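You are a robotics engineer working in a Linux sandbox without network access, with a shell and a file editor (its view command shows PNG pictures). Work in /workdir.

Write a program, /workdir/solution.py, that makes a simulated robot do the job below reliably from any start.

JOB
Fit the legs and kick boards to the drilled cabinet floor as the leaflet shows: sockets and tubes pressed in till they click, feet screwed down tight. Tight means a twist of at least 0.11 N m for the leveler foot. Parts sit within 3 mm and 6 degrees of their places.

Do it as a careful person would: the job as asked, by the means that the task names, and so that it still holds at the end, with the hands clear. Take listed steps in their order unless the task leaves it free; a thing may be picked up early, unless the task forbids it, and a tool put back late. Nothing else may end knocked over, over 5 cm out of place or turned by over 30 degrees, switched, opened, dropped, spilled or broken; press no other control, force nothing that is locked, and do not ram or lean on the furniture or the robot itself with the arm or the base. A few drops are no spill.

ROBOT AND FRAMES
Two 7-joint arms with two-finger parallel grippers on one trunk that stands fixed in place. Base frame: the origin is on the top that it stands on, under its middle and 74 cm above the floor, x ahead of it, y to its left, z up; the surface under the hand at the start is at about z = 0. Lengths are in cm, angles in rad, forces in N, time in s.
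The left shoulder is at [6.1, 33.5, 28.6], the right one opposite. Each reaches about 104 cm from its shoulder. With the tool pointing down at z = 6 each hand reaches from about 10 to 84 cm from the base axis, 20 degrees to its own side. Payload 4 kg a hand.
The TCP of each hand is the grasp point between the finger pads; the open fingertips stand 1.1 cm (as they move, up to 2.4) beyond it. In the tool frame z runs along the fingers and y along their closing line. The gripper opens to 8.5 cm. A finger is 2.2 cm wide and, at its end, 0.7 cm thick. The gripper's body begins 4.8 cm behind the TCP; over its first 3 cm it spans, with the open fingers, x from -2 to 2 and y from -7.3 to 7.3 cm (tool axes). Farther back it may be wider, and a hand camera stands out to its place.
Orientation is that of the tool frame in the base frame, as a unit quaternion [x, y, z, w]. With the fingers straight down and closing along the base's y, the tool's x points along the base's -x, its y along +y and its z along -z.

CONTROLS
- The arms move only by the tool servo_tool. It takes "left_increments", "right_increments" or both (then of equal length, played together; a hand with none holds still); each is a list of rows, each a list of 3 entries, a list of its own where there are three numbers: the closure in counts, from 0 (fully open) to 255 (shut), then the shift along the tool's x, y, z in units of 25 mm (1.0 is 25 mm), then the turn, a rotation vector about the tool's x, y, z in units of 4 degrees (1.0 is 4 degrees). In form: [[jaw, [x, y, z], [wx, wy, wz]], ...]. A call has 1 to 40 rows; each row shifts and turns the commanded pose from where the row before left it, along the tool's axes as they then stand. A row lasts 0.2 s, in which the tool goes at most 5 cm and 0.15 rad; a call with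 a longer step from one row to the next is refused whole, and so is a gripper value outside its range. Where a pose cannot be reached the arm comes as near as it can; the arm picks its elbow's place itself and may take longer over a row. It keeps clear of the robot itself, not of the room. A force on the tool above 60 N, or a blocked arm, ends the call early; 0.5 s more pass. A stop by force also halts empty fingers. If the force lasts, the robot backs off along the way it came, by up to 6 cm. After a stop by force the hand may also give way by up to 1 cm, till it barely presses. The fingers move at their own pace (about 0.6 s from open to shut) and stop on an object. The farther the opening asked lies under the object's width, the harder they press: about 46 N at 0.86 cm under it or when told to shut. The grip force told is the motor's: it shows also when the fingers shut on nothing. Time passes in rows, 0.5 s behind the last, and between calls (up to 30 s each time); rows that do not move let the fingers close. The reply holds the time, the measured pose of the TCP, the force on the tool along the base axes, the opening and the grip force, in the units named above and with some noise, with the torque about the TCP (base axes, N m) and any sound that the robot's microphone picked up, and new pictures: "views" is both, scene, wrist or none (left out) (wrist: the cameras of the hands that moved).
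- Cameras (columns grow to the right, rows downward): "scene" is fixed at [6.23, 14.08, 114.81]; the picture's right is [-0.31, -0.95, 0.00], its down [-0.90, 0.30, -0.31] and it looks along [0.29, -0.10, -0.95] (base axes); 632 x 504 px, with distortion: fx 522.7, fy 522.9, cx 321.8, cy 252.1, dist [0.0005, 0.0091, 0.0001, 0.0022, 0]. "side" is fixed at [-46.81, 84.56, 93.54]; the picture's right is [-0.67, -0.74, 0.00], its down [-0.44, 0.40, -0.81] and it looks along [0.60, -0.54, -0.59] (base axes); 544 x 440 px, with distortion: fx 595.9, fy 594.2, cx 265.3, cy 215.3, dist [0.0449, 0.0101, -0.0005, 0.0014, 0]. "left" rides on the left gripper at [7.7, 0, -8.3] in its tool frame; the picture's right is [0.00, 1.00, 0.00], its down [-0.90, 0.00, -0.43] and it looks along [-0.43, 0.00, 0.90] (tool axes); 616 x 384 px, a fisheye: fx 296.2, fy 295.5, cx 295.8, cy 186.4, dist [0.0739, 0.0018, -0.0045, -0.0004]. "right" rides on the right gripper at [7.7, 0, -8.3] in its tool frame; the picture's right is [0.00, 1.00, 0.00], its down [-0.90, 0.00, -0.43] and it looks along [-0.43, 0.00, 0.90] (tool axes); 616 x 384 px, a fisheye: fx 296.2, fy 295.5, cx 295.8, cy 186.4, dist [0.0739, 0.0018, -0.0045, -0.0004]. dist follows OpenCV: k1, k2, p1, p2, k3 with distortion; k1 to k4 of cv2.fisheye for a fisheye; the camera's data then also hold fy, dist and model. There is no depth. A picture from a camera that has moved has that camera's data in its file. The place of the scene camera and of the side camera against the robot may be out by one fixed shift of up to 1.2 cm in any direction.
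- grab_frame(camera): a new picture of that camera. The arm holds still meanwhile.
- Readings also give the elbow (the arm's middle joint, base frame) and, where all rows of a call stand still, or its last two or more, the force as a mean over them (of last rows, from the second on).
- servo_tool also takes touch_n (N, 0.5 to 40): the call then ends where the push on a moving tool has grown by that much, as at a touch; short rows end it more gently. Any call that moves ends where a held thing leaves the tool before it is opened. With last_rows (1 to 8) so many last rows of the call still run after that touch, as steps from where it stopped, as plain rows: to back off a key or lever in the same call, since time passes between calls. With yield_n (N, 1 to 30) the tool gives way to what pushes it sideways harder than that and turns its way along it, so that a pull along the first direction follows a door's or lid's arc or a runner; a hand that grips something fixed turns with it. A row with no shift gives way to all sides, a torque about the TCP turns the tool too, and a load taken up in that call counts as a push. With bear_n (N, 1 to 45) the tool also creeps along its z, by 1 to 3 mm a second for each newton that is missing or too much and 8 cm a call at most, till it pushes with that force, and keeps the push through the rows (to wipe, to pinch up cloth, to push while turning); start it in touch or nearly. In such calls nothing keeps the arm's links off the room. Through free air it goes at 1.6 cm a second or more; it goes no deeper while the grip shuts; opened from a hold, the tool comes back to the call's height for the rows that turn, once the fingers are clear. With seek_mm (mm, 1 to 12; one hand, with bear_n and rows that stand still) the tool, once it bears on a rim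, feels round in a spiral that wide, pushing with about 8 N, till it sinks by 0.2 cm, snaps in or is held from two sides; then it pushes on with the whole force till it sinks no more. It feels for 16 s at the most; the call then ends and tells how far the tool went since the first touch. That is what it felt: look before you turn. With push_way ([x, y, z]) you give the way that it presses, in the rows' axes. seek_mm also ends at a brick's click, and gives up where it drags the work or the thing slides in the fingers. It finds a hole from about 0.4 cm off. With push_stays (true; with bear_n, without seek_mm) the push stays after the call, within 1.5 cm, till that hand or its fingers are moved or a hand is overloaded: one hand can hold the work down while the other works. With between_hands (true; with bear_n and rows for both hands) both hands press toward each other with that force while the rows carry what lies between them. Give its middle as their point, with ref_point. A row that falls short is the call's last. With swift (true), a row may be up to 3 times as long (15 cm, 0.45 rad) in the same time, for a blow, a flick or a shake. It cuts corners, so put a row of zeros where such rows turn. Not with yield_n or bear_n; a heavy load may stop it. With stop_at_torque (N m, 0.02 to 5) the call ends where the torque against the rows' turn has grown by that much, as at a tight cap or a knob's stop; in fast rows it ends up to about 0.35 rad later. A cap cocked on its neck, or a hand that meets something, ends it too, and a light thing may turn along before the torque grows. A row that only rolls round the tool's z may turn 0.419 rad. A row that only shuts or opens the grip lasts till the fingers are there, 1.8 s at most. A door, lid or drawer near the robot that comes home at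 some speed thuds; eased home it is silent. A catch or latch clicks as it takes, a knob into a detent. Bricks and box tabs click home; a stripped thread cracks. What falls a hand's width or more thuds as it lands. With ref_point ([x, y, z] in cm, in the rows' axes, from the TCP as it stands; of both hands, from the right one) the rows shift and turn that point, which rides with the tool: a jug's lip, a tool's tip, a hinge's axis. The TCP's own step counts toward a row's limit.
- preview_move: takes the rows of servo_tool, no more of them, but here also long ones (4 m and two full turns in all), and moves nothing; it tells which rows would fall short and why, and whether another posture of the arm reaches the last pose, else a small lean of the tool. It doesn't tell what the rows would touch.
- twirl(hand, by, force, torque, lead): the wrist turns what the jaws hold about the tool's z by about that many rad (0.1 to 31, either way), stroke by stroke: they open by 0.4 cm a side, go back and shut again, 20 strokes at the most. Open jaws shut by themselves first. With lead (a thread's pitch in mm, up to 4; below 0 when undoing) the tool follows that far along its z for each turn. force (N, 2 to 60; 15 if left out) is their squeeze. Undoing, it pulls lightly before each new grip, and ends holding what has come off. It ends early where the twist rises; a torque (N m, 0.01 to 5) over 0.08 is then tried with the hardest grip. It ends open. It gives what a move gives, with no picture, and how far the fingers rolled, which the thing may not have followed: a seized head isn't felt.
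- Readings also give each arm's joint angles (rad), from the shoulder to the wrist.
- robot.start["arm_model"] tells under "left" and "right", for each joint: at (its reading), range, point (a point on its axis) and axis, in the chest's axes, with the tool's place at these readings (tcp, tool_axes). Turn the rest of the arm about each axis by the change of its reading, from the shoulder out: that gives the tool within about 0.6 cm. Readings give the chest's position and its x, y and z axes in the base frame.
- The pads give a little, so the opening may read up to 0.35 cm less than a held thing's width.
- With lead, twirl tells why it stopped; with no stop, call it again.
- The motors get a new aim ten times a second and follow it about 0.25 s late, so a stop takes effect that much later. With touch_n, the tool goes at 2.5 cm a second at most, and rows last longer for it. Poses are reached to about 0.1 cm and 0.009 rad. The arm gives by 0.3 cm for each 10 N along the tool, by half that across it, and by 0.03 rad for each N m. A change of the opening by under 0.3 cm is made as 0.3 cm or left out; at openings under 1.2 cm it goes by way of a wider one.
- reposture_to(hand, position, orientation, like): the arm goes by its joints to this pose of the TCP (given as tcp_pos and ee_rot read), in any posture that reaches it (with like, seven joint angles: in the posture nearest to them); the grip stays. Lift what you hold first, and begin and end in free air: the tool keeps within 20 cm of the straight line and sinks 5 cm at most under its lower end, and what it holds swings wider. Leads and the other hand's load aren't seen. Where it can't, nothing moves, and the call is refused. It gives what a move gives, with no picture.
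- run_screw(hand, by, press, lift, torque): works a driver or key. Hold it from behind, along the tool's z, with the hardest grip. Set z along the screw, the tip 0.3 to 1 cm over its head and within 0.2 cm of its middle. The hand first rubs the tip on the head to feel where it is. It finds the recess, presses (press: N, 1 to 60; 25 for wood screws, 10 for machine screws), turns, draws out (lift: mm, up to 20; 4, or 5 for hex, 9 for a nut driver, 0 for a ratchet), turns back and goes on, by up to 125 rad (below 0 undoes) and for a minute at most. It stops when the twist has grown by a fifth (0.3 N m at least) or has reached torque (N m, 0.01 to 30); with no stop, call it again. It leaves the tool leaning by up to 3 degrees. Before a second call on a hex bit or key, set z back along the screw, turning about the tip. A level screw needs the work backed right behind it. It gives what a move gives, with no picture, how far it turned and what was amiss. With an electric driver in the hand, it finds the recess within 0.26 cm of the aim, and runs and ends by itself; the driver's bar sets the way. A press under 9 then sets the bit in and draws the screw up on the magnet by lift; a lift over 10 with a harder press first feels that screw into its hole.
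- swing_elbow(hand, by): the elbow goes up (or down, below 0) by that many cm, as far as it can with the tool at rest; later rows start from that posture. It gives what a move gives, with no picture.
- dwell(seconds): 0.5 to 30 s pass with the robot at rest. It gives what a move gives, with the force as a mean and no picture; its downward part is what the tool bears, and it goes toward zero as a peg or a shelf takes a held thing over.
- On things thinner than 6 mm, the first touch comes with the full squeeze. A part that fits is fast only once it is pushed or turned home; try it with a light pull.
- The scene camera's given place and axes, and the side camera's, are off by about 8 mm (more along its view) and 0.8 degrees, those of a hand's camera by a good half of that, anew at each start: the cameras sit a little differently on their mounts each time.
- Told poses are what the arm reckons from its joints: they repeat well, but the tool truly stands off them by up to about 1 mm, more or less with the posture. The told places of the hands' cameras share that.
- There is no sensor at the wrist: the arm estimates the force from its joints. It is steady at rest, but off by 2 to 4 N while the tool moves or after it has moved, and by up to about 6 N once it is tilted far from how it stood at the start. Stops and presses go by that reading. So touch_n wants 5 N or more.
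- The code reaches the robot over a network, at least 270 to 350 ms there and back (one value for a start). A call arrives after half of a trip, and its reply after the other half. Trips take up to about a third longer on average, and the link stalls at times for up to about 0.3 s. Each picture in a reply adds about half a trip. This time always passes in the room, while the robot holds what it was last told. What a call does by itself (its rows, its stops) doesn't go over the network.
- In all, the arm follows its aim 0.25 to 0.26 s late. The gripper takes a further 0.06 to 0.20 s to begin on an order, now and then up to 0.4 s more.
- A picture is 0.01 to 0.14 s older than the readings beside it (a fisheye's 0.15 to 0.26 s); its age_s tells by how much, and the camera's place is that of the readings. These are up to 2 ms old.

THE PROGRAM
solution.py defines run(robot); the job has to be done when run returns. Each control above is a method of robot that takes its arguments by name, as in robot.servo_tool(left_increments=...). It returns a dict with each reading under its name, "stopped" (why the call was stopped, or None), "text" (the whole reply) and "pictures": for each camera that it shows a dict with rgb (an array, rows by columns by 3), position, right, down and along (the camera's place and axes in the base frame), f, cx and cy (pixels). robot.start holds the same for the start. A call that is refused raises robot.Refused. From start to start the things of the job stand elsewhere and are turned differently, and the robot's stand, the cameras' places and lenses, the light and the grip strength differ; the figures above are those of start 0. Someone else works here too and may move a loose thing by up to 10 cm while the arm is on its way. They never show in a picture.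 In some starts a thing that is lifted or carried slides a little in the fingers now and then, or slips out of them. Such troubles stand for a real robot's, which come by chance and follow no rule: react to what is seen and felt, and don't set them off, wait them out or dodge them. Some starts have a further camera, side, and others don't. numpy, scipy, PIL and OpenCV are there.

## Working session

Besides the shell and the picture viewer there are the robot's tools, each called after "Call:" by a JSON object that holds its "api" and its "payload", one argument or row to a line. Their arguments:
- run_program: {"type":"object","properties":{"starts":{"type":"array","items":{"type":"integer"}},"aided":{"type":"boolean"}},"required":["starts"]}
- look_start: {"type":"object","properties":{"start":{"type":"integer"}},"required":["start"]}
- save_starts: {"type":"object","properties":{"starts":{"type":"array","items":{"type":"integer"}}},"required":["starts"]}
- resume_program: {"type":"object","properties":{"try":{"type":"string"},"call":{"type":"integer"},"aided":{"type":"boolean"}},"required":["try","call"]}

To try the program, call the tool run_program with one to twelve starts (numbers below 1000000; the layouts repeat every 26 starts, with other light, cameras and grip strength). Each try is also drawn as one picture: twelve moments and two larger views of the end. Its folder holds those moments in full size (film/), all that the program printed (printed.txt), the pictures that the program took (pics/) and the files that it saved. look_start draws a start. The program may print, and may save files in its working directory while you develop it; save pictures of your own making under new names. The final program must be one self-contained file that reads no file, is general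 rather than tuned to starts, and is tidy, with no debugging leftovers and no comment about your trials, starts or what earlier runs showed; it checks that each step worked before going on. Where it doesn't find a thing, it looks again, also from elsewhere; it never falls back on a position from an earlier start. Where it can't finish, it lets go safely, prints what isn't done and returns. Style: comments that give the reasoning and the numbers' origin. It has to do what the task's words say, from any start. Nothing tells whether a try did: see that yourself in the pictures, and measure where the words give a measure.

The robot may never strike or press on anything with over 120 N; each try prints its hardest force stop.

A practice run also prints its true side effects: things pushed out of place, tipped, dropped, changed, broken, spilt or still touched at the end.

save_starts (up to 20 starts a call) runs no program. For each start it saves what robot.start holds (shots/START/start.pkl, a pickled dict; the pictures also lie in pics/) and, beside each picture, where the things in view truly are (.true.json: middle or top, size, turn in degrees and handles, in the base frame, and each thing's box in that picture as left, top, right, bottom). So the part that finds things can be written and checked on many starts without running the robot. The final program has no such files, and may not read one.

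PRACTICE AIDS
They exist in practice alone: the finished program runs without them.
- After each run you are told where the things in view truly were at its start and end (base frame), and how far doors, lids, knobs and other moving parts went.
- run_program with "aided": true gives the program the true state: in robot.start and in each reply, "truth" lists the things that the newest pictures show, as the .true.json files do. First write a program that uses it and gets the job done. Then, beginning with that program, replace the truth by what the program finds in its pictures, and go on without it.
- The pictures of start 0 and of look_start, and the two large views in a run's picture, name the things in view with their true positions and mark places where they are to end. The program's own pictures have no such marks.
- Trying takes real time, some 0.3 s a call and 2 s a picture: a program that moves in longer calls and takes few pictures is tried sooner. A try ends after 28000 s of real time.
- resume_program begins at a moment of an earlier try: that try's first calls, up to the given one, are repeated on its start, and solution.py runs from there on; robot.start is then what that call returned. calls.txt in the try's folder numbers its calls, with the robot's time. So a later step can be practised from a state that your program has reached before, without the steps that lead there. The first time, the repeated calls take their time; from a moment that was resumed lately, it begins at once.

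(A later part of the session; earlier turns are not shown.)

```bash
cd /workdir && cat src/p3_vision.py
```

```text
# ======================================================================== pictures

# Ranges of warmth, greenness and lightness against the table's, as measured on the things: all that is
# grey, black or white lies 0.5 below the table in warmth, the blue label 1.1.
GREY = ((-0.75, -0.27), (-1, 0.03))
TINTS = {"socket": (*GREY, (-9, 0.0)), "foot": (*GREY, (-1.3, 0.15)), "tube": (*GREY, (-0.65, 0.8)),
         "connector": (*GREY, (-0.1, 9)), "floor": ((-9, -0.27), (-1, 0.03), (0.1, 9)),
         "label": ((-9, -0.75), (-1, 1), (-0.8, 9)), "leaflet": ((-9, -0.22), (-1, 1), (-0.5, 9)),
         "racks": ((-0.25, 9), (0.025, 1), (0.05, 9)), "table": ((-0.2, 9), (-1, 1), (-9, 9)),
         "clip": (*GREY, (-9, 0.2)),
         **{board: ((-9, -0.25), (0.05, 1), (-9, 9)) for board in BOARDS}}

CELL = 0.5
CELLS = np.stack(np.meshgrid(np.arange(-25, 90, CELL), np.arange(-130, 90, CELL), indexing="ij"), -1)


class View:
    """A hand camera's picture, with the robot as it stood then."""

    def __init__(self, picture, arm, arms):
        self.arm, self.rgb = arm, picture["rgb"].astype(np.float32)
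        self.told = shift(picture["position"])
        self.told[:3, :3] = Rotation.from_matrix(
            np.transpose([picture["right"], picture["down"], picture["along"]])).as_matrix()
        self.focal = np.array([picture["f"], picture["fy"]])
        self.centre, self.bend = np.array([picture["cx"], picture["cy"]]), np.array(picture["dist"])
        # How far off the robot is in each pixel; the own finger pads are drawn exactly.
        self.depth = np.full(self.rgb.shape[:2], 999, np.float32)
        self.depth[-28:] = 0                     # the palm
        y, tip = arm.width / 2, tip_reach(arm.width)
        self.pads = [box(-1.2, 1.2, s * (y - 0.08), s * (y + 0.85), tip - 4.2, tip + 0.1).moved(arm.tool)
                     for s in (-1, 1)]
        for other in arms:
            middles, radii = other.balls()
            for middle, radius in zip(middles, radii):
                if other is not arm or radius > 0.5:
                    self.paint_ball(middle, radius + (0.15 if radius < 3 else 0.5))
        for solid in POST + COLUMNS["left"] + COLUMNS["right"]:
            for piece in solid.pieces():
                self.paint(self.depth, piece.grown(0.3))
        # Colours are logarithms of ratios, which shadows hardly change, and are taken against the
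        # table's: that is the commonest warm colour in the middle of the bench.
        red, green, blue = np.moveaxis(np.log(cv2.GaussianBlur(self.rgb, (0, 0), 0.8) + 8), 2, 0)
        colours = np.dstack([red - blue, green - (red + blue) / 2, (red + green + blue) / 3])
        pixels = self.pixels(np.dstack([CELLS, 0 * CELLS[..., 0]])[length(CELLS - [30, 0]) < 45])[None, ::3]
        bench = self.sample(colours, pixels)[0][self.sample(self.depth, pixels)[0] == 999]
        bench = bench[bench[:, 0] > 0.2]
        colours -= np.median(bench, 0) if len(bench) > 20 else (0.5, 0, 4.5)
        self.warm, self.green, light = np.moveaxis(colours, 2, 0)
        bare = (self.warm > -0.15).astype(np.float32)
        self.light = light - cv2.blur(light * bare, (91, 91)) / (cv2.blur(bare, (91, 91)) + 0.1)
        self.tints = {}

    @property
    def pose(self):
        return self.told @ self.arm.mount

    def pixels(self, points):
        """Where points show, by OpenCV's fisheye model."""
        local = (points - place(self.pose)) @ self.pose[:3, :3]
        out = np.maximum(np.hypot(local[..., 0], local[..., 1]), 1e-9)
        angle = np.minimum(np.arctan2(out, local[..., 2]), 1.5)
        bent = angle * np.polyval([*self.bend[::-1], 1], angle ** 2)
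        return local[..., :2] * (bent / out)[..., None] * self.focal + self.centre

    def sample(self, image, pixels, outside=0.0):
        """The image's values at pixels (n x m x 2)."""
        return cv2.remap(image, pixels.astype(np.float32), None, cv2.INTER_LINEAR,
                         borderValue=(outside,) * 4)

    def tint(self, kind):
        """How well each pixel has the kind's colour, from 0 to 1."""
        if kind not in self.tints:
            ranges = zip((self.warm, self.green, self.light), TINTS[kind], (0.15, 0.04, 0.3))
            self.tints[kind] = np.prod([np.clip(0.5 + np.minimum(image - low, high - image) / soft, 0, 1)
                                        for image, (low, high), soft in ranges], 0)
        return self.tints[kind]

    def paint_outline(self, depth, points, distance):
        pixels = self.pixels(points)
        if ((points - place(self.pose)) @ self.pose[:3, 2]).min() > 0:
            layer = np.full_like(depth, 999)
            cv2.fillConvexPoly(layer, cv2.convexHull(np.round(pixels).astype(np.int32)), float(distance))
            np.minimum(depth, layer, out=depth)

    def paint(self, depth, solid):
        """Enter a solid in a map of depths, at the distance of its middle."""
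        self.paint_outline(depth, solid.corners(), length(place(solid.pose) - place(self.pose)))

    def paint_ball(self, middle, radius):
        ray = middle - place(self.pose)
        distance = length(ray)
        if distance > 1.1 * radius:
            across = unit(np.cross(ray, self.pose[:3, 0] + 0.01))
            around = np.arange(12)[:, None] * math.pi / 6
            ring = np.cos(around) * across + np.sin(around) * np.cross(unit(ray), across)
            self.paint_outline(self.depth, middle + ring * radius / math.sqrt(1 - (radius / distance) ** 2),
                               distance - radius)

    def shows(self, points, solids):
        """Which points are in the picture and hidden neither by the robot nor by the solids."""
        eye, pixels = place(self.pose), self.pixels(points)
        seen = self.sample(self.depth, np.round(pixels)[None])[0] > length(points - eye)
        seen &= (pixels > 2).all(1) & (pixels < np.array(self.depth.shape[::-1]) - 3).all(1)
        middle = points.mean(0)
        spread, ray = length(points - middle).max(), middle - eye
        for solid in solids + self.pads:
            offset = place(solid.pose) - eye
            aside = offset - np.clip(offset @ ray / (ray @ ray), 0, 1) * ray
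            if seen.any() and length(aside) < spread + length(solid.half):
                seen &= ~solid.hides(eye, points)
        return seen


# ---------------------------------------------------------------- coarse search by colour

def evidence(kind, views, known, heights):
    """For each height a map over the table: the share of the views that show the kind's colour there."""
    total, weight = np.zeros((2, len(heights), *CELLS.shape[:2]), np.float32)
    for view in views:
        depth, tint = view.depth.copy(), view.tint(kind)
        for solid in view.pads + [piece for solid in known for piece in solid.pieces()]:
            view.paint(depth, solid)
        for i, z in enumerate(heights):
            points = np.dstack([CELLS, np.full(CELLS.shape[:2], z)])
            pixels, distance = view.pixels(points), length(points - place(view.pose))
            # Near views count more; what is known is neither a find nor the bare table.
            sharp = (view.sample(depth, np.round(pixels)) > distance + 3) * (45 / distance) ** 3
            total[i] += sharp * view.sample(tint, pixels)
            weight[i] += sharp
    return total / (weight + 0.1)


def guesses(kind, rest, yaws, views, known, count, where=True):
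    """The likeliest poses of a kind in one way of resting: its colour inside, none just around it."""
    solids = Thing(kind, rest).solids()
    corners = np.vstack([solid.corners() for solid in solids])
    top, reach = corners[:, 2].max(), int((length(corners[:, :2]).max() + 2) / CELL)
    heights = {"connector": [top - 0.3], "leaflet": [0.1]}.get(
        kind, [top - 1] if top < 5 else [0.3 * top, 0.8 * top])
    maps = evidence(kind, views, known, heights)
    steps = np.arange(-reach, reach + 1) * CELL
    best, best_yaw = np.full((2, *CELLS.shape[:2]), -9.0)
    for yaw in yaws:
        score = 0
        for z, chart in zip(heights, maps):
            points = carry(turn(Z, -yaw), np.stack(np.meshgrid(steps, steps, z, indexing="ij"), -1).reshape(-1, 3))
            distance = np.min([solid.distance(points) for solid in solids], 0).reshape(len(steps), -1)
            inside, around = distance < 0, (distance > 0.8) & (distance < 2)
            score = score + cv2.filter2D(chart, -1, inside / inside.sum() - 0.6 * around / around.sum())
        best_yaw[score > best] = yaw
        best = np.maximum(best, score)
    poses, best = [], np.where(where, best, -9)
    for _ in range(count):
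        cell = np.unravel_index(best.argmax(), best.shape)
        if best[cell] < 0.2 * len(heights):
            break
        poses.append(flat(*CELLS[cell], best_yaw[cell]) @ rest)
        best[length(CELLS - CELLS[cell]) < max(3, 0.4 * reach * CELL)] = -9
    return poses


# ---------------------------------------------------------------- exact poses from edges

# Circles that show as edges besides those of the solids.
MARKS = {"floor": [cylinder(0.72, FLOOR_TOP, FLOOR_TOP, x, y) for x, y in HOLES],
         "socket": [cylinder(1.5, 4.2, 4.2)]}


@functools.cache
def creases(kind):
    """Points on a kind's fixed edges, and the edges' directions."""
    points, ways = [], []
    for solid in SHAPES[kind] + MARKS.get(kind, []):
        if solid.round:
            around = np.arange(24) * math.pi / 12
            ring = np.c_[np.cos(around), np.sin(around), 0 * around]
            for z in {-solid.half[2], solid.half[2]}:
                points.append(carry(solid.pose, ring * solid.half[0] + z * Z))
                ways.append(np.cross(Z, ring) @ solid.pose[:3, :3].T)
            continue
        for axis, a, b in itertools.product(range(3), (-1, 1), (-1, 1)):
            # The connector's long sides mirror the table and are faint; its ends tell more.
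            count = min(round(4 * math.sqrt(solid.half[axis])), 3 if kind == "connector" else 99)
            along = (np.arange(count) + 0.5) / count * 2 - 1
            local = np.roll(np.c_[along, a + 0 * along, b + 0 * along], axis, 1)
            points.append(carry(solid.pose, local * solid.half))
            ways.append(np.tile(solid.pose[:3, axis], (count, 1)))
    points, ways = np.vstack(points), np.vstack(ways)
    if kind == "connector":         # where two of its solids join flush there is no edge
        first = np.roll(ways, 1, 1)
        filled = sum(np.min([solid.distance(points + 0.03 * (a * first + b * np.cross(ways, first)))
                             for solid in SHAPES[kind]], 0) < 0 for a in (-1, 1) for b in (-1, 1))
        return points[filled % 2 == 1], ways[filled % 2 == 1]
    there = (points[:, 1] < CLIP_OUT + 0.9) | (kind not in BOARDS)      # the clips are open behind
    return points[there], ways[there]


def outline(thing, eye):
    """The creases of a thing, and the lines where its cylinders turn away from the eye."""
    points, ways = creases(thing.kind)
    points, ways = [carry(thing.pose, points)], [ways @ thing.pose[:3, :3].T]
    for solid in thing.solids():
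        x, y, _ = carry(inv(solid.pose), [eye])[0]
        radius, count = solid.half[0], int(solid.half[2] * 3)
        if solid.round and count and math.hypot(x, y) > radius:
            for sign in (-1, 1):
                angle = math.atan2(y, x) + sign * math.acos(radius / math.hypot(x, y))
                along = ((np.arange(count) + 0.5) / count * 2 - 1) * solid.half[2]
                points.append(carry(solid.pose, along[:, None] * Z + radius * turn(Z, angle)[:3, 0]))
                ways.append(np.tile(solid.pose[:3, 2], (count, 1)))
    return np.vstack(points), np.vstack(ways)


Edges = collections.namedtuple("Edges", "points pull miss strength")


def edges(thing, view, solids, reach):
    """Look for the thing's edges up to `reach` pixels from where they should show.

    Gives the points, the pixels that each moves across its edge per cm of shift (pull), the pixels
    by which the edge was found off (miss), and how clear it is, from 0 to 1.
    """
    points, ways = outline(thing, place(view.pose))
    seen = view.shows(points, solids + [solid.grown(-0.04) for solid in thing.solids()])
    points, ways = points[seen], ways[seen]
    if not len(points):
        return Edges(points, points, np.zeros(0), np.zeros(0))
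    pixels = view.pixels(points)
    slope = (view.pixels(points[:, None] + 0.01 * np.eye(3)) - pixels[:, None]) / 0.01
    along = unit(np.einsum("ni,nij->nj", ways, slope))
    across = along[:, ::-1] * [-1, 1]
    steps = np.arange(-2 * reach - 4, 2 * reach + 5) / 2
    line = pixels[:, None] + steps[:, None] * across[:, None]
    colours = np.mean([view.sample(view.rgb, line + k * along[:, None]) for k in (-1, 0, 1)], 0)
    step = length(colours[:, 3:] - colours[:, :-3])
    contrast = step / ((colours[:, 3:] + colours[:, :-3]).mean(2) / 2 + 25)
    steps = (steps[3:] + steps[:-3])[1:-1] / 2
    before, here, after = step[:, :-2], step[:, 1:-1], step[:, 2:]
    clear = np.clip(contrast[:, 1:-1] / 0.2 - 0.25, 0, 1) * ((here >= before) & (here > after))
    rows = np.arange(len(points))
    best = ((clear + 0.5 * contrast[:, 1:-1] * (clear > 0)) * np.exp(-(steps / reach) ** 2)).argmax(1)
    before, here, after = before[rows, best], here[rows, best], after[rows, best]
    miss = steps[best] + np.clip(0.25 * (after - before) / np.maximum(2 * here - before - after, 1e-6), -0.5, 0.5)
    return Edges(points, np.einsum("nij,nj->ni", slope, across), miss, clear[rows, best])


def levers(found, frame):
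    """Pixels of miss per unit of shift and of turn along the axes of a frame."""
    return np.c_[found.pull @ frame[:3, :3], np.cross(found.points - place(frame), found.pull) @ frame[:3, :3]]


def fit(thing, views, solids, spread, frame=None, reach=6, mounts=(), riders=()):
    """Move a thing onto its edges in the views; its riders go along, and their edges count too.

    `spread` is how far it may be off in shift and turn along the frame's axes (the base's, about its
    middle, if none is given). The camera mounts of the arms given are fitted with it. Gives the share
    of its edges that then show where they should.
    """
    frame = shift(thing.middle()) if frame is None else frame
    group = {member: member.pose for member in (thing, *riders)}
    starts = [arm.mount for arm in mounts]
    spread = np.concatenate([spread] + [[0.6] * 3 + [0.012] * 3] * len(mounts)) + 1e-6
    change = np.zeros(len(spread))

    def cover(member):
        return solids + [solid for other in group if other is not member for solid in other.solids()]

    for reach in [max(2, round(reach * share)) for share in (1, 1, 0.7, 0.5, 0.35, 0.2, 0.2)]:
        rows, misses, weights = [], [], []
        for view, member in itertools.product(views, group):
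            found = edges(member, view, cover(member), reach)
            rows.append(np.hstack([levers(found, frame)]
                                  + [-levers(found, view.pose) * (arm is view.arm) for arm in mounts]))
            misses.append(found.miss)
            weights.append(found.strength)
        rows, misses, weights = np.vstack(rows), np.concatenate(misses), np.concatenate(weights)
        step = np.zeros(len(spread))
        for _ in range(4):          # least squares in which far edges lose their say
            weighed = rows.T * weights / (1 + ((misses - rows @ step) / (0.3 * reach)) ** 2) ** 2
            step = np.linalg.solve(weighed @ rows + np.diag(spread ** -2.0), weighed @ misses - change / spread ** 2)
        change += step
        for member, start in group.items():
            member.pose = frame @ twist(change[:6]) @ inv(frame) @ start
        for i, arm in enumerate(mounts):
            arm.mount = starts[i] @ twist(change[6 * i + 6:6 * i + 12])
    return support([edges(member, view, cover(member), 3) for view, member in itertools.product(views, group)])


def support(found):
    """The share of edges that show within about a pixel and 0.05 cm of their places."""
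    return (sum((f.strength * np.exp(-(f.miss / (0.9 + 0.05 * length(f.pull))) ** 2)).sum() for f in found)
            / (sum(len(f.miss) for f in found) + 5))


# ---------------------------------------------------------------- finding things

def resting(kind, tilt, axis=Y):
    """The pose of a kind that lies on the table with its middle over the origin, tilted by degrees."""
    pose = turn(axis, tilt * DEG) @ shift([0, 0, -height(kind) / 2])
    return shift([0, 0, -min(solid.corners()[:, 2].min() for solid in Thing(kind, pose).solids())]) @ pose


def spun(pose, kind, count):
    """A pose turned about the upright through the thing's middle, in `count` equal steps."""
    middle = shift(Thing(kind, pose).middle())
    return list(middle @ turn(Z, np.arange(count) * 2 * math.pi / count) @ inv(middle) @ pose)


def best_views(thing, views, solids, count=6):
    """The views that show most of a thing from nearest by."""
    points = carry(thing.pose, balls(thing.kind))
    worth = [view.shows(points, solids).mean() / length(thing.middle() - place(view.pose)) ** 2 for view in views]
    return [views[i] for i in np.argsort(worth)[::-1][:count] if worth[i] > 0]


def shade(points, views, solids, image):
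    """The mean of image(view) at the points, in all views that show them."""
    values = [view.sample(image(view), view.pixels(points)[None])[0][view.shows(points, solids)] for view in views]
    return np.concatenate(values).sum() / max(1, sum(map(len, values)))


def colouring(thing, views, solids):
    """How well the thing has its kind's colour, from 0 to 1."""
    body = max(thing.solids(), key=lambda solid: solid.half.prod())
    points = carry(body.pose, list(itertools.product((-0.55, 0, 0.55), repeat=3)) * body.half)
    if thing.kind == "connector":    # only its upper face does not mirror the table
        points[:, 2] = body.corners()[:, 2].max()
    match = shade(points, views, solids, lambda view: view.tint(thing.kind))
    if thing.kind in BOARDS:         # the grey stems of its clips tell which way it faces
        stems = np.array([place(stem.pose @ shift([x, y, stem.half[2]]))
                          for stem in thing.solids()[1:3] for x in (-0.3, 0.3) for y in (0, 0.5)])
        match *= 0.5 + 0.5 * shade(stems, views, solids + [body], lambda view: view.tint("clip"))
    return match


def settle(kind, poses, views, solids, reach=6):
    """The best fit of a kind from several first poses at about one place, as a thing with a score."""
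    things = [Thing(kind, pose) for pose in poses]
    views = best_views(things[0], views, solids)
    for thing in things:
        # Sockets and feet wobble on their narrow ends by up to 6 degrees.
        lean = {"socket": 0.06, "foot": 0.06, "tube": 0.015}.get(kind, 0)
        match = fit(thing, views, solids, [1, 1, 0.05 + lean, lean, lean, 0.3], reach=reach) if views else 0
        thing.score = match and match * colouring(thing, views, solids)
    return max(things, key=lambda thing: thing.score)


def variants(thing):
    """Poses at a thing's place that look much alike in a coarse search."""
    if thing.kind == "socket":       # it stands on its peg, or leans on peg and flange
        leaning = shift(thing.middle() * [1, 1, 0]) @ resting("socket", 29)
        return [shift(thing.middle() - [0, 0, 2.1])] + spun(leaning, "socket", 6)
    return spun(thing.pose, thing.kind, {"connector": 12, "tube": 1, "foot": 1}.get(thing.kind, 2))


def overlap(a, b):
    points = carry(a.pose, balls(a.kind))
    points += 0.35 * (a.middle() - points)
    return min(solid.distance(points).min() for solid in b.solids()) < -0.1


def hiding(things):
    """Solids that hide what lies behind the things, but not the edges of what touches them."""
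    return [solid.grown(-min(0.1, solid.half.min() / 2)) for solid in solids_of(things)]


def search(kinds, views, known):
    """The best new things for a list of kinds (one each), of which none stands in another."""
    solids, taken = hiding(known), solids_of(thing for thing in known if thing.kind != "racks")
    table = cv2.blur(evidence("table", views, taken, [0])[0], (25, 25)) > 0.35     # over 12 cm each way
    found = []
    for kind in set(kinds):
        for tilt, step in RESTS[kind]:
            yaws = np.arange(0, 180, step) * DEG
            for pose in guesses(kind, resting(kind, tilt), yaws, views, taken, 2 * kinds.count(kind) + 6,
                                table | (kind in BOARDS)):
                thing = settle(kind, [pose], views, solids, 6 if kind in ROUND else 10)
                if thing.score > (0.08 if kind in BOARDS else 0.2):
                    found.append(max(thing, settle(kind, variants(thing), views, solids), key=lambda t: t.score))
    chosen, wanted = [], list(kinds)
    for thing in sorted(found, key=lambda t: -t.score):
        if thing.kind in wanted and thing.score > 0.25 and not any(overlap(thing, other) for other in chosen):
            chosen.append(thing)
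            wanted.remove(thing.kind)
    if chosen and wanted:            # what stands close beside a find shows better once that is known
        chosen += search(wanted, views, known + chosen)
    return chosen


RESTS = {"socket": [(0, 180)], "foot": [(0, 180)], "tube": [(0, 180), (90, 10)], "connector": [(0, 180)],
         **{kind: [(0, 5)] for kind in BOARDS}}
```

```bash
cd /workdir && cat src/p4_motion.py src/p5_plan.py
```

```text
# ======================================================================== moving an arm

class Setback(Exception):
    """A step went otherwise than planned; the job looks again and tries anew."""


class Refusal(Setback):
    """The robot has refused a call, and nothing has moved."""


ELBOW_ROOM = 0.12                    # joints are planned this far from their ends
WAY_GAP = 2.5                        # free moves keep this far from all that is known


class Arm:
    """One arm: its readings, its moves, and the ways that it can take between solids."""

    def __init__(self, robot, side):
        self.robot, self.side, self.chain = robot, side, Chain(robot.start, side)
        self.mount = np.eye(4)       # the camera's true pose in the frame of its told one
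        self.opening = FULL_OPENING  # as last asked for
        self.load = None             # the thing in the fingers ...
        self.hold = None             # ... and its pose in the tool frame
        self.clicks = 0              # how many clicks have been heard in its moves
        self.dice = np.random.default_rng(0)
        # Parked, the hand hangs 43 cm up and well out to its own side.
        self.parked = np.array([0.9 if side == "left" else -0.9, -0.1, 0, 1.55, 0, 1.6, 0]) * self.chain.signs
        self.read(robot.start)
        self.aim = self.tool

    # ---------------------------------------------------------------- calls to the robot

    def read(self, reply):
        self.tool = shift(reply[f"{self.side}_tcp_pos"])
        self.tool[:3, :3] = Rotation.from_quat(reply[f"{self.side}_ee_rot"]).as_matrix()
        self.q = np.array(reply[f"{self.side}_joint angles"])
        self.width = reply[f"{self.side}_gripper_width"]
        self.stopped, self.rolled = reply.get("stopped"), reply.get("fingers rolled", 0.0)
        self.clicks += any(line.startswith("heard") and "snap" in line for line in reply.get("text", "").splitlines())
        if self.load:
            self.load.pose = self.tool @ self.hold

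    def call(self, control, aim, **arguments):
        """Run a control that is meant to end at the aim.

        Rows add to the commanded pose, which the tool follows to 0.1 cm; after a stop or a push
        the robot goes on from where the tool stands.
        """
        try:
            self.read(getattr(self.robot, control)(**arguments))
        except self.robot.Refused as refusal:
            raise Refusal(f"the {self.side} arm refuses a move: {refusal}") from None
        distance, angle = apart(aim, self.tool)
        self.aim = aim if not self.stopped and distance < 0.25 and angle < 0.02 else self.tool
        if self.load and self.width < 0.6:
            kind, self.load.lost, self.load = self.load.kind, True, None
            raise Setback(f"a {kind} has slipped out of the fingers")

    def rows(self, steps, **options):
        """Play steps (poses, each in the frame of the one before) with the opening last asked for."""
        jaw = round(255 * (1 - self.opening / FULL_OPENING))
        for first in range(0, len(steps), 40):
            aim, rows = self.aim, []
            for step in steps[first:first + 40]:
                aim = aim @ step
                rows.append([jaw, (place(step) / 2.5).tolist(),
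                             (Rotation.from_matrix(step[:3, :3]).as_rotvec() / (4 * DEG)).tolist()])
            self.call("servo_tool", aim, **{f"{self.side}_increments": rows}, **options)
            if self.stopped:
                break

    def line(self, goal, pace=2.5, **options):
        """Go straight to a pose, by `pace` cm a row; true if nothing stopped the tool."""
        for _ in range(2):           # the first move after a hard push falls up to 2.4 cm short
            distance, angle = apart(self.aim, goal)
            count = max(1, math.ceil(distance / pace), math.ceil(angle / 0.12))
            poses = [between(self.aim, goal, i / count) for i in range(count + 1)]
            self.rows([inv(a) @ b for a, b in zip(poses, poses[1:])], **options)
            if self.stopped or apart(self.tool, goal)[0] < 0.3:
                break
        return not self.stopped

    def exactly(self, goal):
        """Go to a pose, and once more where the servo leaves more over than it mostly does."""
        self.line(goal, 1.5)
        distance, angle = apart(self.tool, goal)
        if not self.stopped and (distance > 0.12 or angle > 0.012):
            self.line(goal @ inv(self.tool) @ self.aim)

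    def rise(self, by, pace=2.0, **options):
        return self.line(shift(by * Z) @ self.aim, pace, **options)

    def bear(self, force, rows, **options):
        """Push straight down with a force, for so many rows."""
        self.rows([np.eye(4)] * rows, bear_n=force, push_way=(-self.tool[2, :3]).tolist(), **options)
        self.aim = self.tool

    def fingers(self, opening):
        self.opening = opening
        self.rows([np.eye(4)])

    def twirl(self, by, torque):
        """Screw what is between the fingers down; true if the twist has risen to the torque."""
        self.call("twirl", self.tool, hand=self.side, by=by, torque=torque, lead=10 * PITCH)
        self.aim, self.opening = self.tool, self.width
        return "twist" in (self.stopped or "")

    def repose(self, q):
        """Go by the joints, in two legs where the robot would refuse the whole way or has done so.

        It wants the tool near the straight line, and finds no posture where the wrist is straight.
        """
        postures = np.linspace(self.q, q, 15)
        way = place(self.chain.forward(postures)[0])
        along = unit(way[-1] - way[0])
        aside = way - way[0] - np.clip((way - way[0]) @ along, 0, length(way[-1] - way[0]))[:, None] * along
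        if length(aside).max() < 16 and way[:, 2].min() > min(way[0, 2], way[-1, 2]) - 3.5:
            goal = self.chain.forward(q)[0]
            try:
                self.call("reposture_to", goal, hand=self.side, position=place(goal).tolist(),
                          orientation=Rotation.from_matrix(goal[:3, :3]).as_quat().tolist(), like=q.tolist())
            except Refusal:
                if np.abs(q - self.q).max() < 0.4:
                    raise
            else:
                if self.stopped:
                    raise Setback(f"the {self.side} arm was stopped on its way: {self.stopped}")
                return
        self.repose(max(postures[[7, 5, 9, 3, 11]], key=lambda middle: min(abs(middle[5]), 0.3)))
        self.repose(q)

    # ---------------------------------------------------------------- room for the arm

    def hand_balls(self, opening=None):
        opening = self.width if opening is None else opening
        return np.vstack([pad_balls(opening), body_balls(opening)])

    def balls(self):
        """Middles and radii of the balls that cover the whole arm as it stands."""
        (links, radii), hand = self.chain.link_balls(self.q), self.hand_balls()
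        return np.vstack([links, carry(self.tool, hand[:, :3])]), np.concatenate([radii, hand[:, 3]])

    def solids(self, q):
        """The arm in a posture, as an obstacle to the other one."""
        (links, radii), hand, tool = self.chain.link_balls(q), body_balls(FULL_OPENING), self.chain.forward(q)[0]
        middles, radii = np.vstack([links, carry(tool, hand[:, :3])]), np.concatenate([radii, hand[:, 3]])
        tip = place(tool @ shift([0, 0, -3]))
        return [Solid(shift(middle), np.full(3, radius), True)
                for middle, radius in [*zip(middles[radii > 2.9], radii[radii > 2.9]), (tip, 7.5)]]

    def link_gaps(self, q, solids):
        """The links' gap from the solids, the table and, from the elbow on, the arm's own column."""
        middles, radii = self.chain.link_balls(q)
        return np.minimum.reduce([gaps(middles[:, 2:], radii[2:], solids),
                                  gaps(middles[:, 5:], radii[5:], COLUMNS[self.side]),
                                  (middles[..., 2] - radii).min(1)])

    def hand_gaps(self, tools, hand, solids):
        """The gap of balls that ride with the tool from the solids, the table and the arm's column."""
        middles = carry(tools, hand[:, :3])
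        return np.minimum(gaps(middles, hand[:, 3], solids + COLUMNS[self.side] + [self.shoulder()]),
                          (middles[..., 2] - hand[:, 3]).min(1))

    def shoulder(self):
        return Solid(shift([*self.chain.points[0, :2], 30]), np.array([7.0, 7.0, 7.0]), True)

    def postures(self, tools, solids, start=None):
        """For each tool pose the best joints and their cost (infinite where there are none).

        Dear are: a long way from `start`, a joint near its end, a straight wrist or elbow (where
        the joints race), a wrist bent backward (the way there leads through the straight one),
        a leaning elbow, and links close to something.
        """
        q = self.chain.postures(tools)
        with np.errstate(invalid="ignore"):
            room, bend = self.chain.room(q), np.minimum(np.abs(q[..., 5]), q[..., 3])
            way = np.abs(q - (self.q if start is None else start)) * [1, 1, 1, 1, 1, 1, 0.5]
            cost = (0.4 * way.max(-1) + 3 * np.maximum(0.4 - room, 0) + 4 * np.maximum(0.6 - bend, 0)
                    + 2.5 * (q[..., 5] < 0) + 0.3 * np.abs(q[..., 2]))
            cost = np.where((room > ELBOW_ROOM) & (bend > 0.25), cost, np.inf)
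        some = np.isfinite(cost)
        if some.any():
            gap = self.link_gaps(q[some], solids)
            cost[some] += np.where(gap > 1.0, 0.5 * (3 - gap), np.inf)
        rows, best = np.arange(len(q)), cost.argmin(1)
        return q[rows, best], cost[rows, best]

    def track(self, q, goal, solids):
        """The joints after a straight move of the tool from posture q, or None if it is not to be made."""
        start = self.chain.forward(q)[0]
        distance, angle = apart(start, goal)
        way = [q]
        for share in np.linspace(0, 1, 2 + int(distance / 2 + angle / 0.1))[1:]:
            way.append(self.chain.follow(way[-1], between(start, goal, share)))
        way = np.array(way)
        if (apart(self.chain.forward(way[-1])[0], goal)[0] < 0.05 and self.chain.room(way).min() > 0.05
                and np.abs(np.diff(way, axis=0)).max() < 0.35 and self.link_gaps(way, solids).min() > 0.5):
            return way[-1]
        return None

    def route(self, goal, solids):
        """Corners of a free way through joint space from here to the goal posture, or None.

        The corners are drawn from the two ends lifted straight up and from random postures between
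        them; the shortest chain is checked leg by leg until one is free.
        """
        hand = self.hand_balls()
        if self.load:
            hand = np.vstack([hand, np.c_[carry(self.hold, balls(self.load.kind)),
                                          np.zeros(len(balls(self.load.kind)))]])

        def gap(q):
            tools = self.chain.forward(q)[0]
            lowest = (carry(tools, hand[:, :3])[..., 2] - hand[:, 3]).min(1)
            return np.minimum(self.link_gaps(q, solids), self.hand_gaps(tools, hand, solids)), lowest

        nodes = [self.q, goal]
        for q in (self.q, goal):
            for _ in range(4):
                q = self.chain.follow(q, shift([0, 0, 6]) @ self.chain.forward(q)[0], 5)
                nodes.append(q)
        share = self.dice.random((80, 1))
        nodes += list(nodes[3] + share * (nodes[7] - nodes[3]) + self.dice.normal(0, 0.3, (80, 7)))
        nodes = np.array(nodes)
        clear, lowest = gap(nodes)
        # Ends that are near something excuse a way as near; low flat things are flown over in any case.
        least, floor = min(WAY_GAP, *(clear[:2] - 0.3)), min(10, *(lowest[:2] - 1))
        good = (clear > least) & (lowest > floor) & (self.chain.room(nodes) > 0.05) & (np.abs(nodes[:, 5]) > 0.25)
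        good[:2] = True
        nodes = nodes[good]
        swing = np.abs(nodes[:, None] - nodes).max(-1)
        # A halt costs as much as 0.4 rad. A load is best carried low, where a fall does it no harm.
        cost = swing + 0.4 + (0.02 * (lowest[good, None] + lowest[good]) if self.load else 0)
        checked = set()
        for _ in range(150):
            total, before = dijkstra(cost, indices=1, return_predecessors=True)
            if not np.isfinite(total[0]):
                break
            way = [0]
            while way[-1] != 1:
                way.append(before[way[-1]])
            for a, b in zip(way, way[1:]):
                if (a, b) not in checked:
                    clear, lowest = gap(np.linspace(nodes[a], nodes[b], 3 + int(swing[a, b] / 0.025)))
                    if clear.min() < least or lowest.min() < floor:
                        cost[a, b] = cost[b, a] = np.inf
                        break
                    checked.add((a, b))
            else:
                return nodes[way[1:]]
        return None

    def travel(self, goal, solids):
        """Take a free way to the goal posture."""
        way = self.route(goal, solids)
        if way is None:
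            raise Setback(f"the {self.side} arm finds no free way")
        for q in way:
            self.repose(q)


# ======================================================================== choosing grips

# A grip: tool poses in the part's frame (all round the axis for a round part), the part's width
# there, what speaks against it, whether it is firm and upright enough to fit the part with, and
# whether it is a mere pinch, for which the fingertips go down till they stand on something.
Grip = collections.namedtuple("Grip", "tools width cost fits pinch", defaults=[False])
Stand = collections.namedtuple("Stand", "cost tool q opening")      # one of those poses as an arm can take it
Plan = collections.namedtuple("Plan", "cost arm part grip pick goal put")
LIFT = 7.0                           # parts are approached from, and lifted to, this far above
PICK_PLAYS, PUT_PLAYS = (2.6, 1.4, 0.8), (1.4, 0.8)     # how much wider than a part the fingers open


def grip(point, width, spins, pitch, bite, cost, fits=True, aside=0.0):
    """Fingers round a point of the part, pitched by degrees, their tips `bite` cm past the point."""
    tool = turn(Y, pitch * DEG) @ DOWN @ shift([aside, 0, bite - tip_reach(width)])
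    return Grip(shift(point) @ turn(Z, np.multiply(spins, DEG)) @ tool, width, cost, fits)


@functools.cache
def grips(kind):
    """The ways to hold a kind, the best first."""
    around, both, found = np.arange(0, 360, 15), (-1, 1), []
    if kind == "socket":             # by the collar, the fingertips just short of the flange
        found.append(grip([0, 0, 2.9], 3.7, around, 0, 1.05, 0))
        found += [grip([0, 0, 3.3], 3.7, around, s * pitch, 0.9, 0.5 + pitch / 40)
                  for pitch in (10, 20, 35) for s in both]
    elif kind == "foot":             # by the pad's rim; in the rack the tips cannot go under it
        found += [grip([0, 0, 2.7], 4.8, around, 0, bite, 1.1 - bite) for bite in (1.1, 0.65)]
        found += [grip([0, 0, 2.7], 4.8, around, s * pitch, 0.4, 1 + pitch / 40)
                  for pitch in (10, 20, 35) for s in both]
        found += [grip([0, 0, 2.7], 4.8, around, 0, 0.4, 3, False, 0.7 * s) for s in both]
    elif kind == "tube":
        found += [grip([0, 0, 6.6], 2.8, around, pitch, 1.5, abs(pitch) / 40) for pitch in (0, -25, 25)]
        # Lying, its axis is 1.4 over the table, and a fingertip's corner may go 1.15 under the axis.
        # Beside a rack (1.4 or 1.8 high) it can only be pinched from above its widest part.
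        for pitch, s, z, under in itertools.product(range(45, 136, 15), both, (5.4, 7.6, 1.8), (1.15, 0.6, -0.2, -0.6)):
            if under > 0 or pitch == 90:
                bite = (under - 1.1 * abs(math.cos(pitch * DEG))) / math.sin(pitch * DEG)
                cost, fits = 0.5 + abs(z - 5.4) / 3 + 2 * (1.15 - under), pitch <= 60 and z > 5 and under > 1
                found.append(grip([0, 0, z], 2.8, around, s * pitch, bite, cost, fits)._replace(pinch=under < 0))
    elif kind == "connector":        # by its top, best with the camera before a channel
        found += [grip([0.4, 0.4, z], 2.6, [spin], pitch, 1.2, abs(pitch) / 40 + z - 8.4 + 0.5 * (spin < 180))
                  for spin in (0, 90, 180, 270) for pitch in (0, -20, 20, -40, 40) for z in (8.4, 8.8)]
    else:                            # boards: across the upper edge, best over the middle
        found += [grip([x, 0, 7.0], 1.2, [spin], pitch, bite, abs(pitch) / 40 + abs(x) / 4 + 1.6 - bite)
                  for spin in (0, 180) for x in (0, -3, 3, -6, 6) for pitch in (0, -20, 20, -40, 40)
                  for bite in (1.6, 0.0)]
    return sorted(found, key=lambda way: way.cost)


def held(arm):
    """The grip that an arm has on its load."""
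    spins = np.arange(0, 360 if arm.load.kind in ROUND else 1, 15) * DEG
    return Grip(turn(Z, spins) @ inv(arm.hold), arm.width, 0, True)


def levelled(thing):
    """A thing's pose; a round one is turned about its axis till its y lies level."""
    up = thing.pose[2, :2]
    if thing.kind not in ROUND or length(up) < 0.01:
        return thing.pose
    return thing.pose @ turn(Z, math.atan2(up[1], up[0]))


def stand(arm, grip, thing, solids, plays, start=None):
    """The best way for an arm to stand in a grip at a thing, or None.

    The hand must get there from above with its fingers open by one of the plays, the first for choice.
    """
    tools = levelled(thing) @ grip.tools
    tools = tools[(tools[:, 2, 2] < -0.3) & (np.abs(tools[:, 2, 1]) < 0.55)]
    near = [solid for solid in solids if solid.distance(thing.middle()[None])[0] < 30]
    if len(tools):
        tools = tools[arm.hand_gaps(tools, pad_balls(grip.width), near) > 0.1]
    if not len(tools):
        return None
    ways = (shift(np.outer([0, 1.5, 3, 5, LIFT], Z))[:, None] @ tools).reshape(-1, 4, 4)

    def gap(hand, solids):
        return arm.hand_gaps(ways, hand, solids).reshape(5, -1).min(0)

    cost, openings = np.full((2, len(tools)), np.inf)
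    itself = [] if arm.load else thing.solids()
    for i, opening in enumerate(np.minimum(grip.width + np.array(plays[-2:] if grip.pinch else plays), FULL_OPENING)):
        if np.isinf(cost).any():
            body = gap(body_balls(opening), near)
            free = (np.isinf(cost) & (body > 0.25) & (gap(pad_balls(opening + 0.2), near) > 0.1)
                    & (gap(arm.hand_balls(opening), itself) > 0))
            cost[free], openings[free] = 0.5 * i + 0.6 * np.maximum(1.8 - body[free], 0), opening
    tools, cost, openings = (values[np.isfinite(cost)] for values in (tools, cost, openings))
    if not len(tools):
        return None
    q, posture_cost = arm.postures(tools, solids, start)
    cost += posture_cost + 1.5 * (1 + tools[:, 2, 2]) + 4 * np.abs(tools[:, 2, 1])      # best upright and level
    for tool in thing.tried:         # a stand that has failed, or its mirror image, would fail again
        cost += 3 * ((length(place(tools) - place(tool)) < 1.5) & (np.abs(tools[:, :3, 1] @ tool[:3, 1]) > 0.9)
                     & (tools[:, :3, 2] @ tool[:3, 2] > 0.98))
    for i in np.argsort(cost)[:3]:
        if np.isfinite(cost[i]) and arm.track(q[i], shift([0, 0, LIFT]) @ tools[i], solids) is not None:
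            return Stand(cost[i], tools[i], q[i], openings[i])
    return None


class Planner:
    """Finds the arm and the grip that bring a part to a goal, while all else stays as it is."""

    def __init__(self, arms, solids):
        """solids(arm, part) gives what is in an arm's way besides that part."""
        self.arms, self.solids, self.stands = arms, functools.cache(solids), {}

    def stand(self, arm, way, thing, part, plays):
        key = arm, id(way), thing, part, plays
        if key not in self.stands:
            self.stands[key] = stand(arm, way, thing, self.solids(arm, part), plays)
        return self.stands[key]

    def best(self, part, start, goals, fitting):
        """The best plan that takes the part from a start to one of the goals (all things of its kind)."""
        best = None
        for way in grips(part.kind):
            if best and best.cost < way.cost + 2:       # picking and putting hardly ever cost less
                break
            for arm in self.arms if way.fits or not fitting else ():
                pick = self.stand(arm, way, start, part, PICK_PLAYS)
                for goal in goals if pick else ():
                    put = self.stand(arm, way, goal, part, PUT_PLAYS)
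                    if put and (not best or way.cost + pick.cost + put.cost < best.cost):
                        best = Plan(way.cost + pick.cost + put.cost, arm, part, way, pick, goal, put)
        return best

    def smoothed(self, plan):
        """The plan with its two postures as much alike as may be, so that the load swings little."""
        solids = self.solids(plan.arm, plan.part)
        put = stand(plan.arm, plan.grip, plan.goal, solids, PUT_PLAYS, plan.pick.q) or plan.put
        pick = stand(plan.arm, plan.grip, plan.part, solids, PICK_PLAYS, put.q) or plan.pick
        return plan._replace(pick=pick, put=put)

    def direct(self, parts, seats):
        """The best plan that fits one of the parts in one of the seats, or None."""
        found = [self.best(part, part, seats, True) for part in parts]
        return min(filter(None, found), key=lambda plan: plan.cost, default=None)

    def staged(self, part, seats, spots):
        """The best plan that sets a part down on one of the spots so that it can be fitted from there."""
        kind, found = part.kind, []
        for tilt in (0,) if kind != "tube" else (0, 90) if part.checked else (90,):
            for spot in spots:
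                goals = [Thing(kind, pose) for pose in
                         spun(shift(spot) @ resting(kind, tilt), kind, 8 if tilt or kind not in ROUND else 1)]
                others = self.solids(self.arms[0], part)
                for goal in goals:
                    points = carry(goal.pose, balls(kind))
                    if gaps(points[None, points[:, 2] > spot[2] + 1], 0, others)[0] > 0.9:
                        first = self.best(part, part, [goal], False)
                        second = first and self.best(part, goal, seats, True)
                        if second:
                            risk = first.grip.pinch * length(goal.middle() - part.middle()) / 8
                            found.append(first._replace(cost=first.cost + second.cost + tilt / 45 + risk))
                if len(found) > 2 and not found[0].grip.pinch:
                    break
        return min(found, key=lambda plan: plan.cost, default=None)
```

```bash
cd /workdir && cat src/p6_bench.py
```

```text
# ======================================================================== keeping track of the bench

def camera_on(point, bearing, slant, distance):
    """A camera that looks at a point, leaning toward the bearing by `slant` degrees (below 0: away)."""
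    return (flat(*point[:2], bearing, point[2]) @ turn(Y, -slant * DEG) @ turn(X, math.pi)
            @ turn(Z, math.pi / 2) @ shift([0, 0, -distance]))


class Bench:
    """What is where, as the hand cameras have seen it."""

    def __init__(self, robot):
        self.robot = robot
        self.arms = [Arm(robot, "left"), Arm(robot, "right")]
        self.floor, self.furniture, self.parts = None, [], []
        # What is in the way but has no model. At first that is all up to the leaflet's height.
        self.blocks = [box(22, 120, -120, 120, 0, 29)]
        self.bare = None             # a map of where the table is bare
        self.focus = None            # the thing last worked on

    def other(self, arm):
        return self.arms[arm is self.arms[0]]

    def fitted(self, kind=None):
        return [part for part in self.parts if part.seat is not None and kind in (None, part.kind)]

    def loose(self, kind):
        return [part for part in self.parts if part.seat is None and part.kind == kind]

    def things(self, *but):
        return [thing for thing in (self.floor, *self.furniture, *self.parts) if thing and thing not in but]

    def obstacles(self, arm, part=None, parked=False):
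        other = self.other(arm)
        return (POST + COLUMNS[other.side] + other.solids(other.parked if parked else other.q)
                + self.blocks + solids_of(self.things(part, arm.load)))

    def cover(self, *but):
        return hiding(self.things(*but))

    def park(self, arm):
        if np.abs(arm.q - arm.parked).max() > 0.2:
            arm.travel(arm.parked, self.obstacles(arm))

    def go(self, arm, q):
        self.park(self.other(arm))
        arm.travel(q, self.obstacles(arm))

    # ---------------------------------------------------------------- looking

    def look(self, arm):
        return View(self.robot.grab_frame(camera=arm.side)["pictures"][arm.side], arm, self.arms)

    def look_from(self, arms, cameras):
        """A list with a picture from the handiest of the camera poses (the first for choice), if any can be had."""
        tools, ways = np.array(cameras) @ inv(CAMERA), []
        for arm in arms:
            solids = self.obstacles(arm, parked=True)
            q, cost = arm.postures(tools, solids)
            cost[arm.hand_gaps(tools, arm.hand_balls(), solids) < 2] = np.inf
            ways += [(cost[i] + i / len(cost), arm, q[i]) for i in np.flatnonzero(np.isfinite(cost))]
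        for _, arm, q in sorted(ways, key=lambda way: way[0])[:3]:
            self.park(self.other(arm))
            if arm.route(q, self.obstacles(arm)) is not None:
                self.go(arm, q)
                return [self.look(arm)]
        return []

    def sweep(self, arm, astray=0):
        """Four pictures from 45 cm that cover an arm's half of the bench; `astray` cm off the usual places."""
        side, views = 1 if arm.side == "left" else -1, []
        for x, y, bearing in ((27, 54, 150), (38, 42, 10), (42, 12, -30), (16, 12, -110)):
            eye = [x, side * y, 45] + astray * arm.dice.uniform([-1, -1, -1], [1, 1, 0])
            views += self.look_from([arm], [camera_on(eye, side * (bearing + more) * DEG, slant, 0)
                                            for slant in (0, 10) for more in (0, -20, 20)])
        return views

    def look_over(self, point):
        """Two pictures of a place on the table from 38 cm, with the hand turned differently."""
        views = []
        for bearing in (0, 120):
            views += self.look_from(self.arms, [camera_on(point * [1, 1, 0], (bearing + more) * DEG, slant, 38)
                                                for slant in (0, -15, 15) for more in (0, 30, -30, 180, 210, 150)])
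        return views

    def circle(self, arm):
        """Three pictures of the floor with the hand turned differently, which tell how its camera sits."""
        middle, views = place(self.floor.pose @ shift([0, 0, FLOOR_TOP])), []
        bearing = math.atan2(*(middle - arm.chain.points[0])[1::-1])
        for aside in (-75, 0, 75):
            views += self.look_from([arm], [camera_on(middle, bearing + (aside + more) * DEG, 0, 32) @ shift([0, 3, 0])
                                            for more in (0, 15, -15, 30, -30)])
        return views

    def survey(self):
        """Look over the whole bench, calibrate both hand cameras on the floor, and find everything."""
        for arm in self.arms:        # up and back first: the hands may start just over the leaflet
            back = unit((arm.chain.points[0] - place(arm.tool)) * [1, 1, 0])
            arm.line(shift(6 * back + max(0, 35 - arm.tool[2, 3]) * Z) @ arm.tool, 4)
        views = []
        for astray in (0, 8):
            views += self.sweep(self.arms[1], astray) + self.sweep(self.arms[0], astray)
            if self.find_floor(views) and self.find_furniture(views):
                break
        if not self.floor:
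            raise Setback("the cabinet floor is not to be seen")
        self.blocks = []
        views += self.circle(self.arms[0]) + self.circle(self.arms[1])
        self.find_floor(views)
        self.find_furniture(views)
        self.find_parts(views)

    def find_floor(self, views):
        """Find the cabinet floor wherever it lies, if it shows; its front is the side with the blue label."""
        mounts, found = {arm: arm.mount for arm in self.arms}, []
        for pose in guesses("floor", np.eye(4), np.arange(0, 180, 5) * DEG, views, [], 2):
            floor = Thing("floor", pose)
            for reach in (14, 5):
                score = fit(floor, views, [], [2, 2, 0, 0, 0, 0.1], reach=reach, mounts=self.arms)
            found.append((score, floor, [arm.mount for arm in self.arms]))
            for arm in self.arms:
                arm.mount = mounts[arm]
        score, floor, mounts = max(found, key=lambda find: find[0], default=(0, None, None))
        if score < (0.3 if self.fitted() else 0.4):
            return False
        for arm, mount in zip(self.arms, mounts):
            arm.mount = mount
        self.floor = self.floor or Thing("floor", floor.pose)

        def likeness(pose):
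            self.move_floor(pose)
            label = carry(pose, [(x, y, FLOOR_TOP) for x in range(-2, 6) for y in (-8, -7, -6, -5)])
            return (shade(label, views, [], lambda view: view.tint("label"))
                    + support([edges(part, view, self.cover(part), 3) for part in self.fitted() for view in views]))

        self.move_floor(max(spun(floor.pose, "floor", 2), key=likeness))
        return True

    def find_furniture(self, views):
        """Find the racks, and the leaflets of this bench and the next; true if both kinds show."""
        self.furniture = []
        for kind, yaws, count, flips in (("racks", range(0, 180, 5), 1, 2), ("leaflet", range(-75, 76, 5), 3, 1)):
            for pose in guesses(kind, np.eye(4), np.multiply(yaws, DEG), views, [], count):
                things = [Thing(kind, pose) for pose in spun(pose, kind, flips)]
                for thing, reach in itertools.product(things, (14, 6)):
                    thing.score = fit(thing, views, [], [3, 3, 0, 0, 0, 0.15], reach=reach)
                best = max(things, key=lambda thing: thing.score)
                if best.score > 0.45:
                    self.furniture.append(best)
        return len({thing.kind for thing in self.furniture if thing.pose[1, 3] > BENCH_EDGE}) == 2

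    def find_parts(self, views):
        """Find the parts that are not known yet."""
        for kinds in (BOARDS, ("connector", *ROUND)):
            wanted = [kind for kind in kinds for _ in range(len(SEATS[kind]) - len(self.loose(kind) + self.fitted(kind)))]
            found = search(wanted, views, self.things()) if wanted else []
            self.parts += found
            for part, view in itertools.product(found, views):
                if part.kind == "tube" and unit(place(view.pose) - part.middle()) @ part.pose[:3, 2] > 0.7:
                    self.read_ends(part, view)
        if self.bare is None:
            self.bare = evidence("table", views, [], [0])[0] - evidence("racks", views, [], [1])[0]

    def follow_floor(self, views):
        """Find the floor, with what is fitted to it, near where it was; true if it is there.

        The fit is free to take up the arm's own error, so that it holds for this hand as it stands.
        """
        floor, riders = self.floor, self.fitted()
        known = flat(*place(floor.pose)[:2], heading(floor.pose))
        found = [(0.45, known)]      # right fits score 0.63 to 0.88, partly right ones up to 0.52
        for reach, spread in ((8, 0.3), (20, 1.5), (45, 3.0)):
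            self.move_floor(known)
            found.append((fit(floor, views, self.cover(floor, *riders), [spread, spread, 0.1, 0.003, 0.003, spread / 25],
                              reach=reach, riders=riders), floor.pose))
            if found[-1][0] > 0.62:
                break
        floor.score, pose = max(found, key=lambda find: find[0])
        self.move_floor(pose)
        return pose is not known

    def check_floor(self, arm):
        """Take a picture from where a hand stands, by which the floor is found anew."""
        view = self.look(arm)
        if not self.follow_floor([view]):
            self.focus, self.floor.lost = self.floor, True
            raise Setback("the cabinet floor is not where it was")
        return view

    def move_floor(self, pose):
        change = pose @ inv(self.floor.pose)
        for thing in (self.floor, *self.fitted()):
            thing.pose = change @ thing.pose

    def shown(self, thing, views):
        """Those of the views that would show most of a thing where it is thought to be."""
        points, cover = carry(thing.pose, balls(thing.kind)), self.cover(thing, *self.fitted())
        return [view for view in best_views(thing, views, cover)
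                if view.shows(points, cover).mean() > 0.7 and length(place(view.pose) - thing.middle()) < 60]

    def review(self, point):
        """Look again at a place, and over the whole bench if something is still missing then."""
        views = self.look_over(point)
        for wider in (False, True):
            if wider:
                views += self.sweep(self.arms[1], 8) + self.sweep(self.arms[0], 8)
            if self.shown(self.floor, views) or self.floor.lost:
                self.floor.lost = not self.follow_floor(views) and not self.find_floor(views)
            for part in [part for part in self.parts if part.seat is None]:
                seen = self.shown(part, views)
                if len(seen) > 1 and all(arm.load is not part for arm in self.arms) and not self.refit_part(part, seen):
                    self.parts.remove(part)
            self.find_parts(views)
            if not self.floor.lost and len(self.parts) == sum(map(len, SEATS.values())):
                return
        if self.floor.lost:
            raise Setback("the cabinet floor is not to be seen")

    def over_seat(self, part, views):
        """How far a fitted part stands over its seat; None if it is not there."""
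        seat, cover, found = self.floor.pose @ part.seat, self.cover(part), []
        play = 0.04 if part.kind in ROUND else 0.1
        for up in np.arange(0, PROUD.get(part.kind, 0.6) + 0.1, 0.6):
            part.pose = shift(up * Z) @ seat
            found.append((fit(part, views, cover, [play, play, 0.3, 0.01, 0.01, 0.02]), part.pose))
        part.score, part.pose = max(found, key=lambda find: find[0])
        return part.pose[2, 3] - seat[2, 3] if part.score > 0.25 else None

    def refit_part(self, part, views):
        """Find a loose part near where it was, in pictures from close by; true if it is there."""
        cover = self.cover(part)
        found = settle(part.kind, [part.pose], views, cover, 8)
        if found.score < 0.55:
            found = max(found, settle(part.kind, variants(found), views, cover, 8), key=lambda thing: thing.score)
        part.score = found.score
        if found.score < 0.25:
            return False
        part.pose = found.pose
        if part.kind == "tube":
            self.read_ends(part, views[0])
        return True

    def read_ends(self, tube, view):
        """Add what a picture tells of which end of a tube is open; its pose has that end at the top.

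        Seen at a slant, a bore darkens by 0.16 or more from its far lip toward the eye, whatever the
        light; the closed end by 0.04 at most.
        """
        ring, cover = turn(Z, np.arange(12) * math.pi / 6)[:, :3, 0], self.cover(tube)
        for sign, shown in ((1, tube.pose), (-1, tube.pose @ END_OVER)):
            eye = carry(inv(shown), [place(view.pose)])[0] - 9.1 * Z
            end = shown @ flat(0, 0, math.atan2(eye[1], eye[0]), 9.1)
            if (unit(eye)[2] > 0.45 and view.shows(carry(end, 1.1 * ring), cover).mean() > 0.9
                    and shade(carry(end, 0.9 * ring), [view], [], lambda view: view.tint("table")) < 0.05):
                light = [shade(carry(end, [(x, y, 0) for y in (-0.3, 0, 0.3)]), [view], [], lambda view: view.light)
                         for x in (0.6, 0.3, 0, -0.3, -0.6, -0.8, -1.0)]
                tube.bore += sign * (22 / length(eye)) ** 2 * np.clip(max(light[3:]) - min(light[:3]) - 0.12, -0.12, 0.4)
        if tube.bore < 0:
            tube.pose = tube.pose @ END_OVER
        tube.bore = min(abs(tube.bore), 0.4)         # a picture from the hand that holds it can overrule all

    def check_ends(self, tube):
        """Look at the ends of a tube, as far as a hand camera gets to see them, till they are known."""
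        ring = turn(Z, np.arange(8) * math.pi / 4)[:, :3, 0]
        for ends, turns in (((1, 0), (0, -20, 20, -35, 35)), ((1,), (20, -20, 0, 35, -35)), ((0,), (-20, 20, 0, -35, 35))):
            if tube.checked:
                return
            self.focus, cover, cameras = tube, self.cover(tube) + POST, []
            for slant, more, distance, end in itertools.product((50, 40, 33), turns, (22, 30, 17), ends):
                out = tube.pose[:3, 2] * (2 * end - 1)
                rim = carry(tube.pose, 1.2 * ring + 9.1 * end * Z)
                camera = camera_on(rim.mean(0), math.atan2(out[1], out[0]) + more * DEG, -slant, distance)
                if -camera[:3, 2] @ out > 0.5 and not any(solid.hides(place(camera), rim).any() for solid in cover):
                    cameras.append(camera)
            views = self.look_from(self.arms, cameras) if cameras else []
            if views and not self.refit_part(tube, views):
                self.parts.remove(tube)
                raise Setback("a tube is not where it was")


END_OVER = shift([0, 0, 9.1]) @ turn(Y, math.pi)
```

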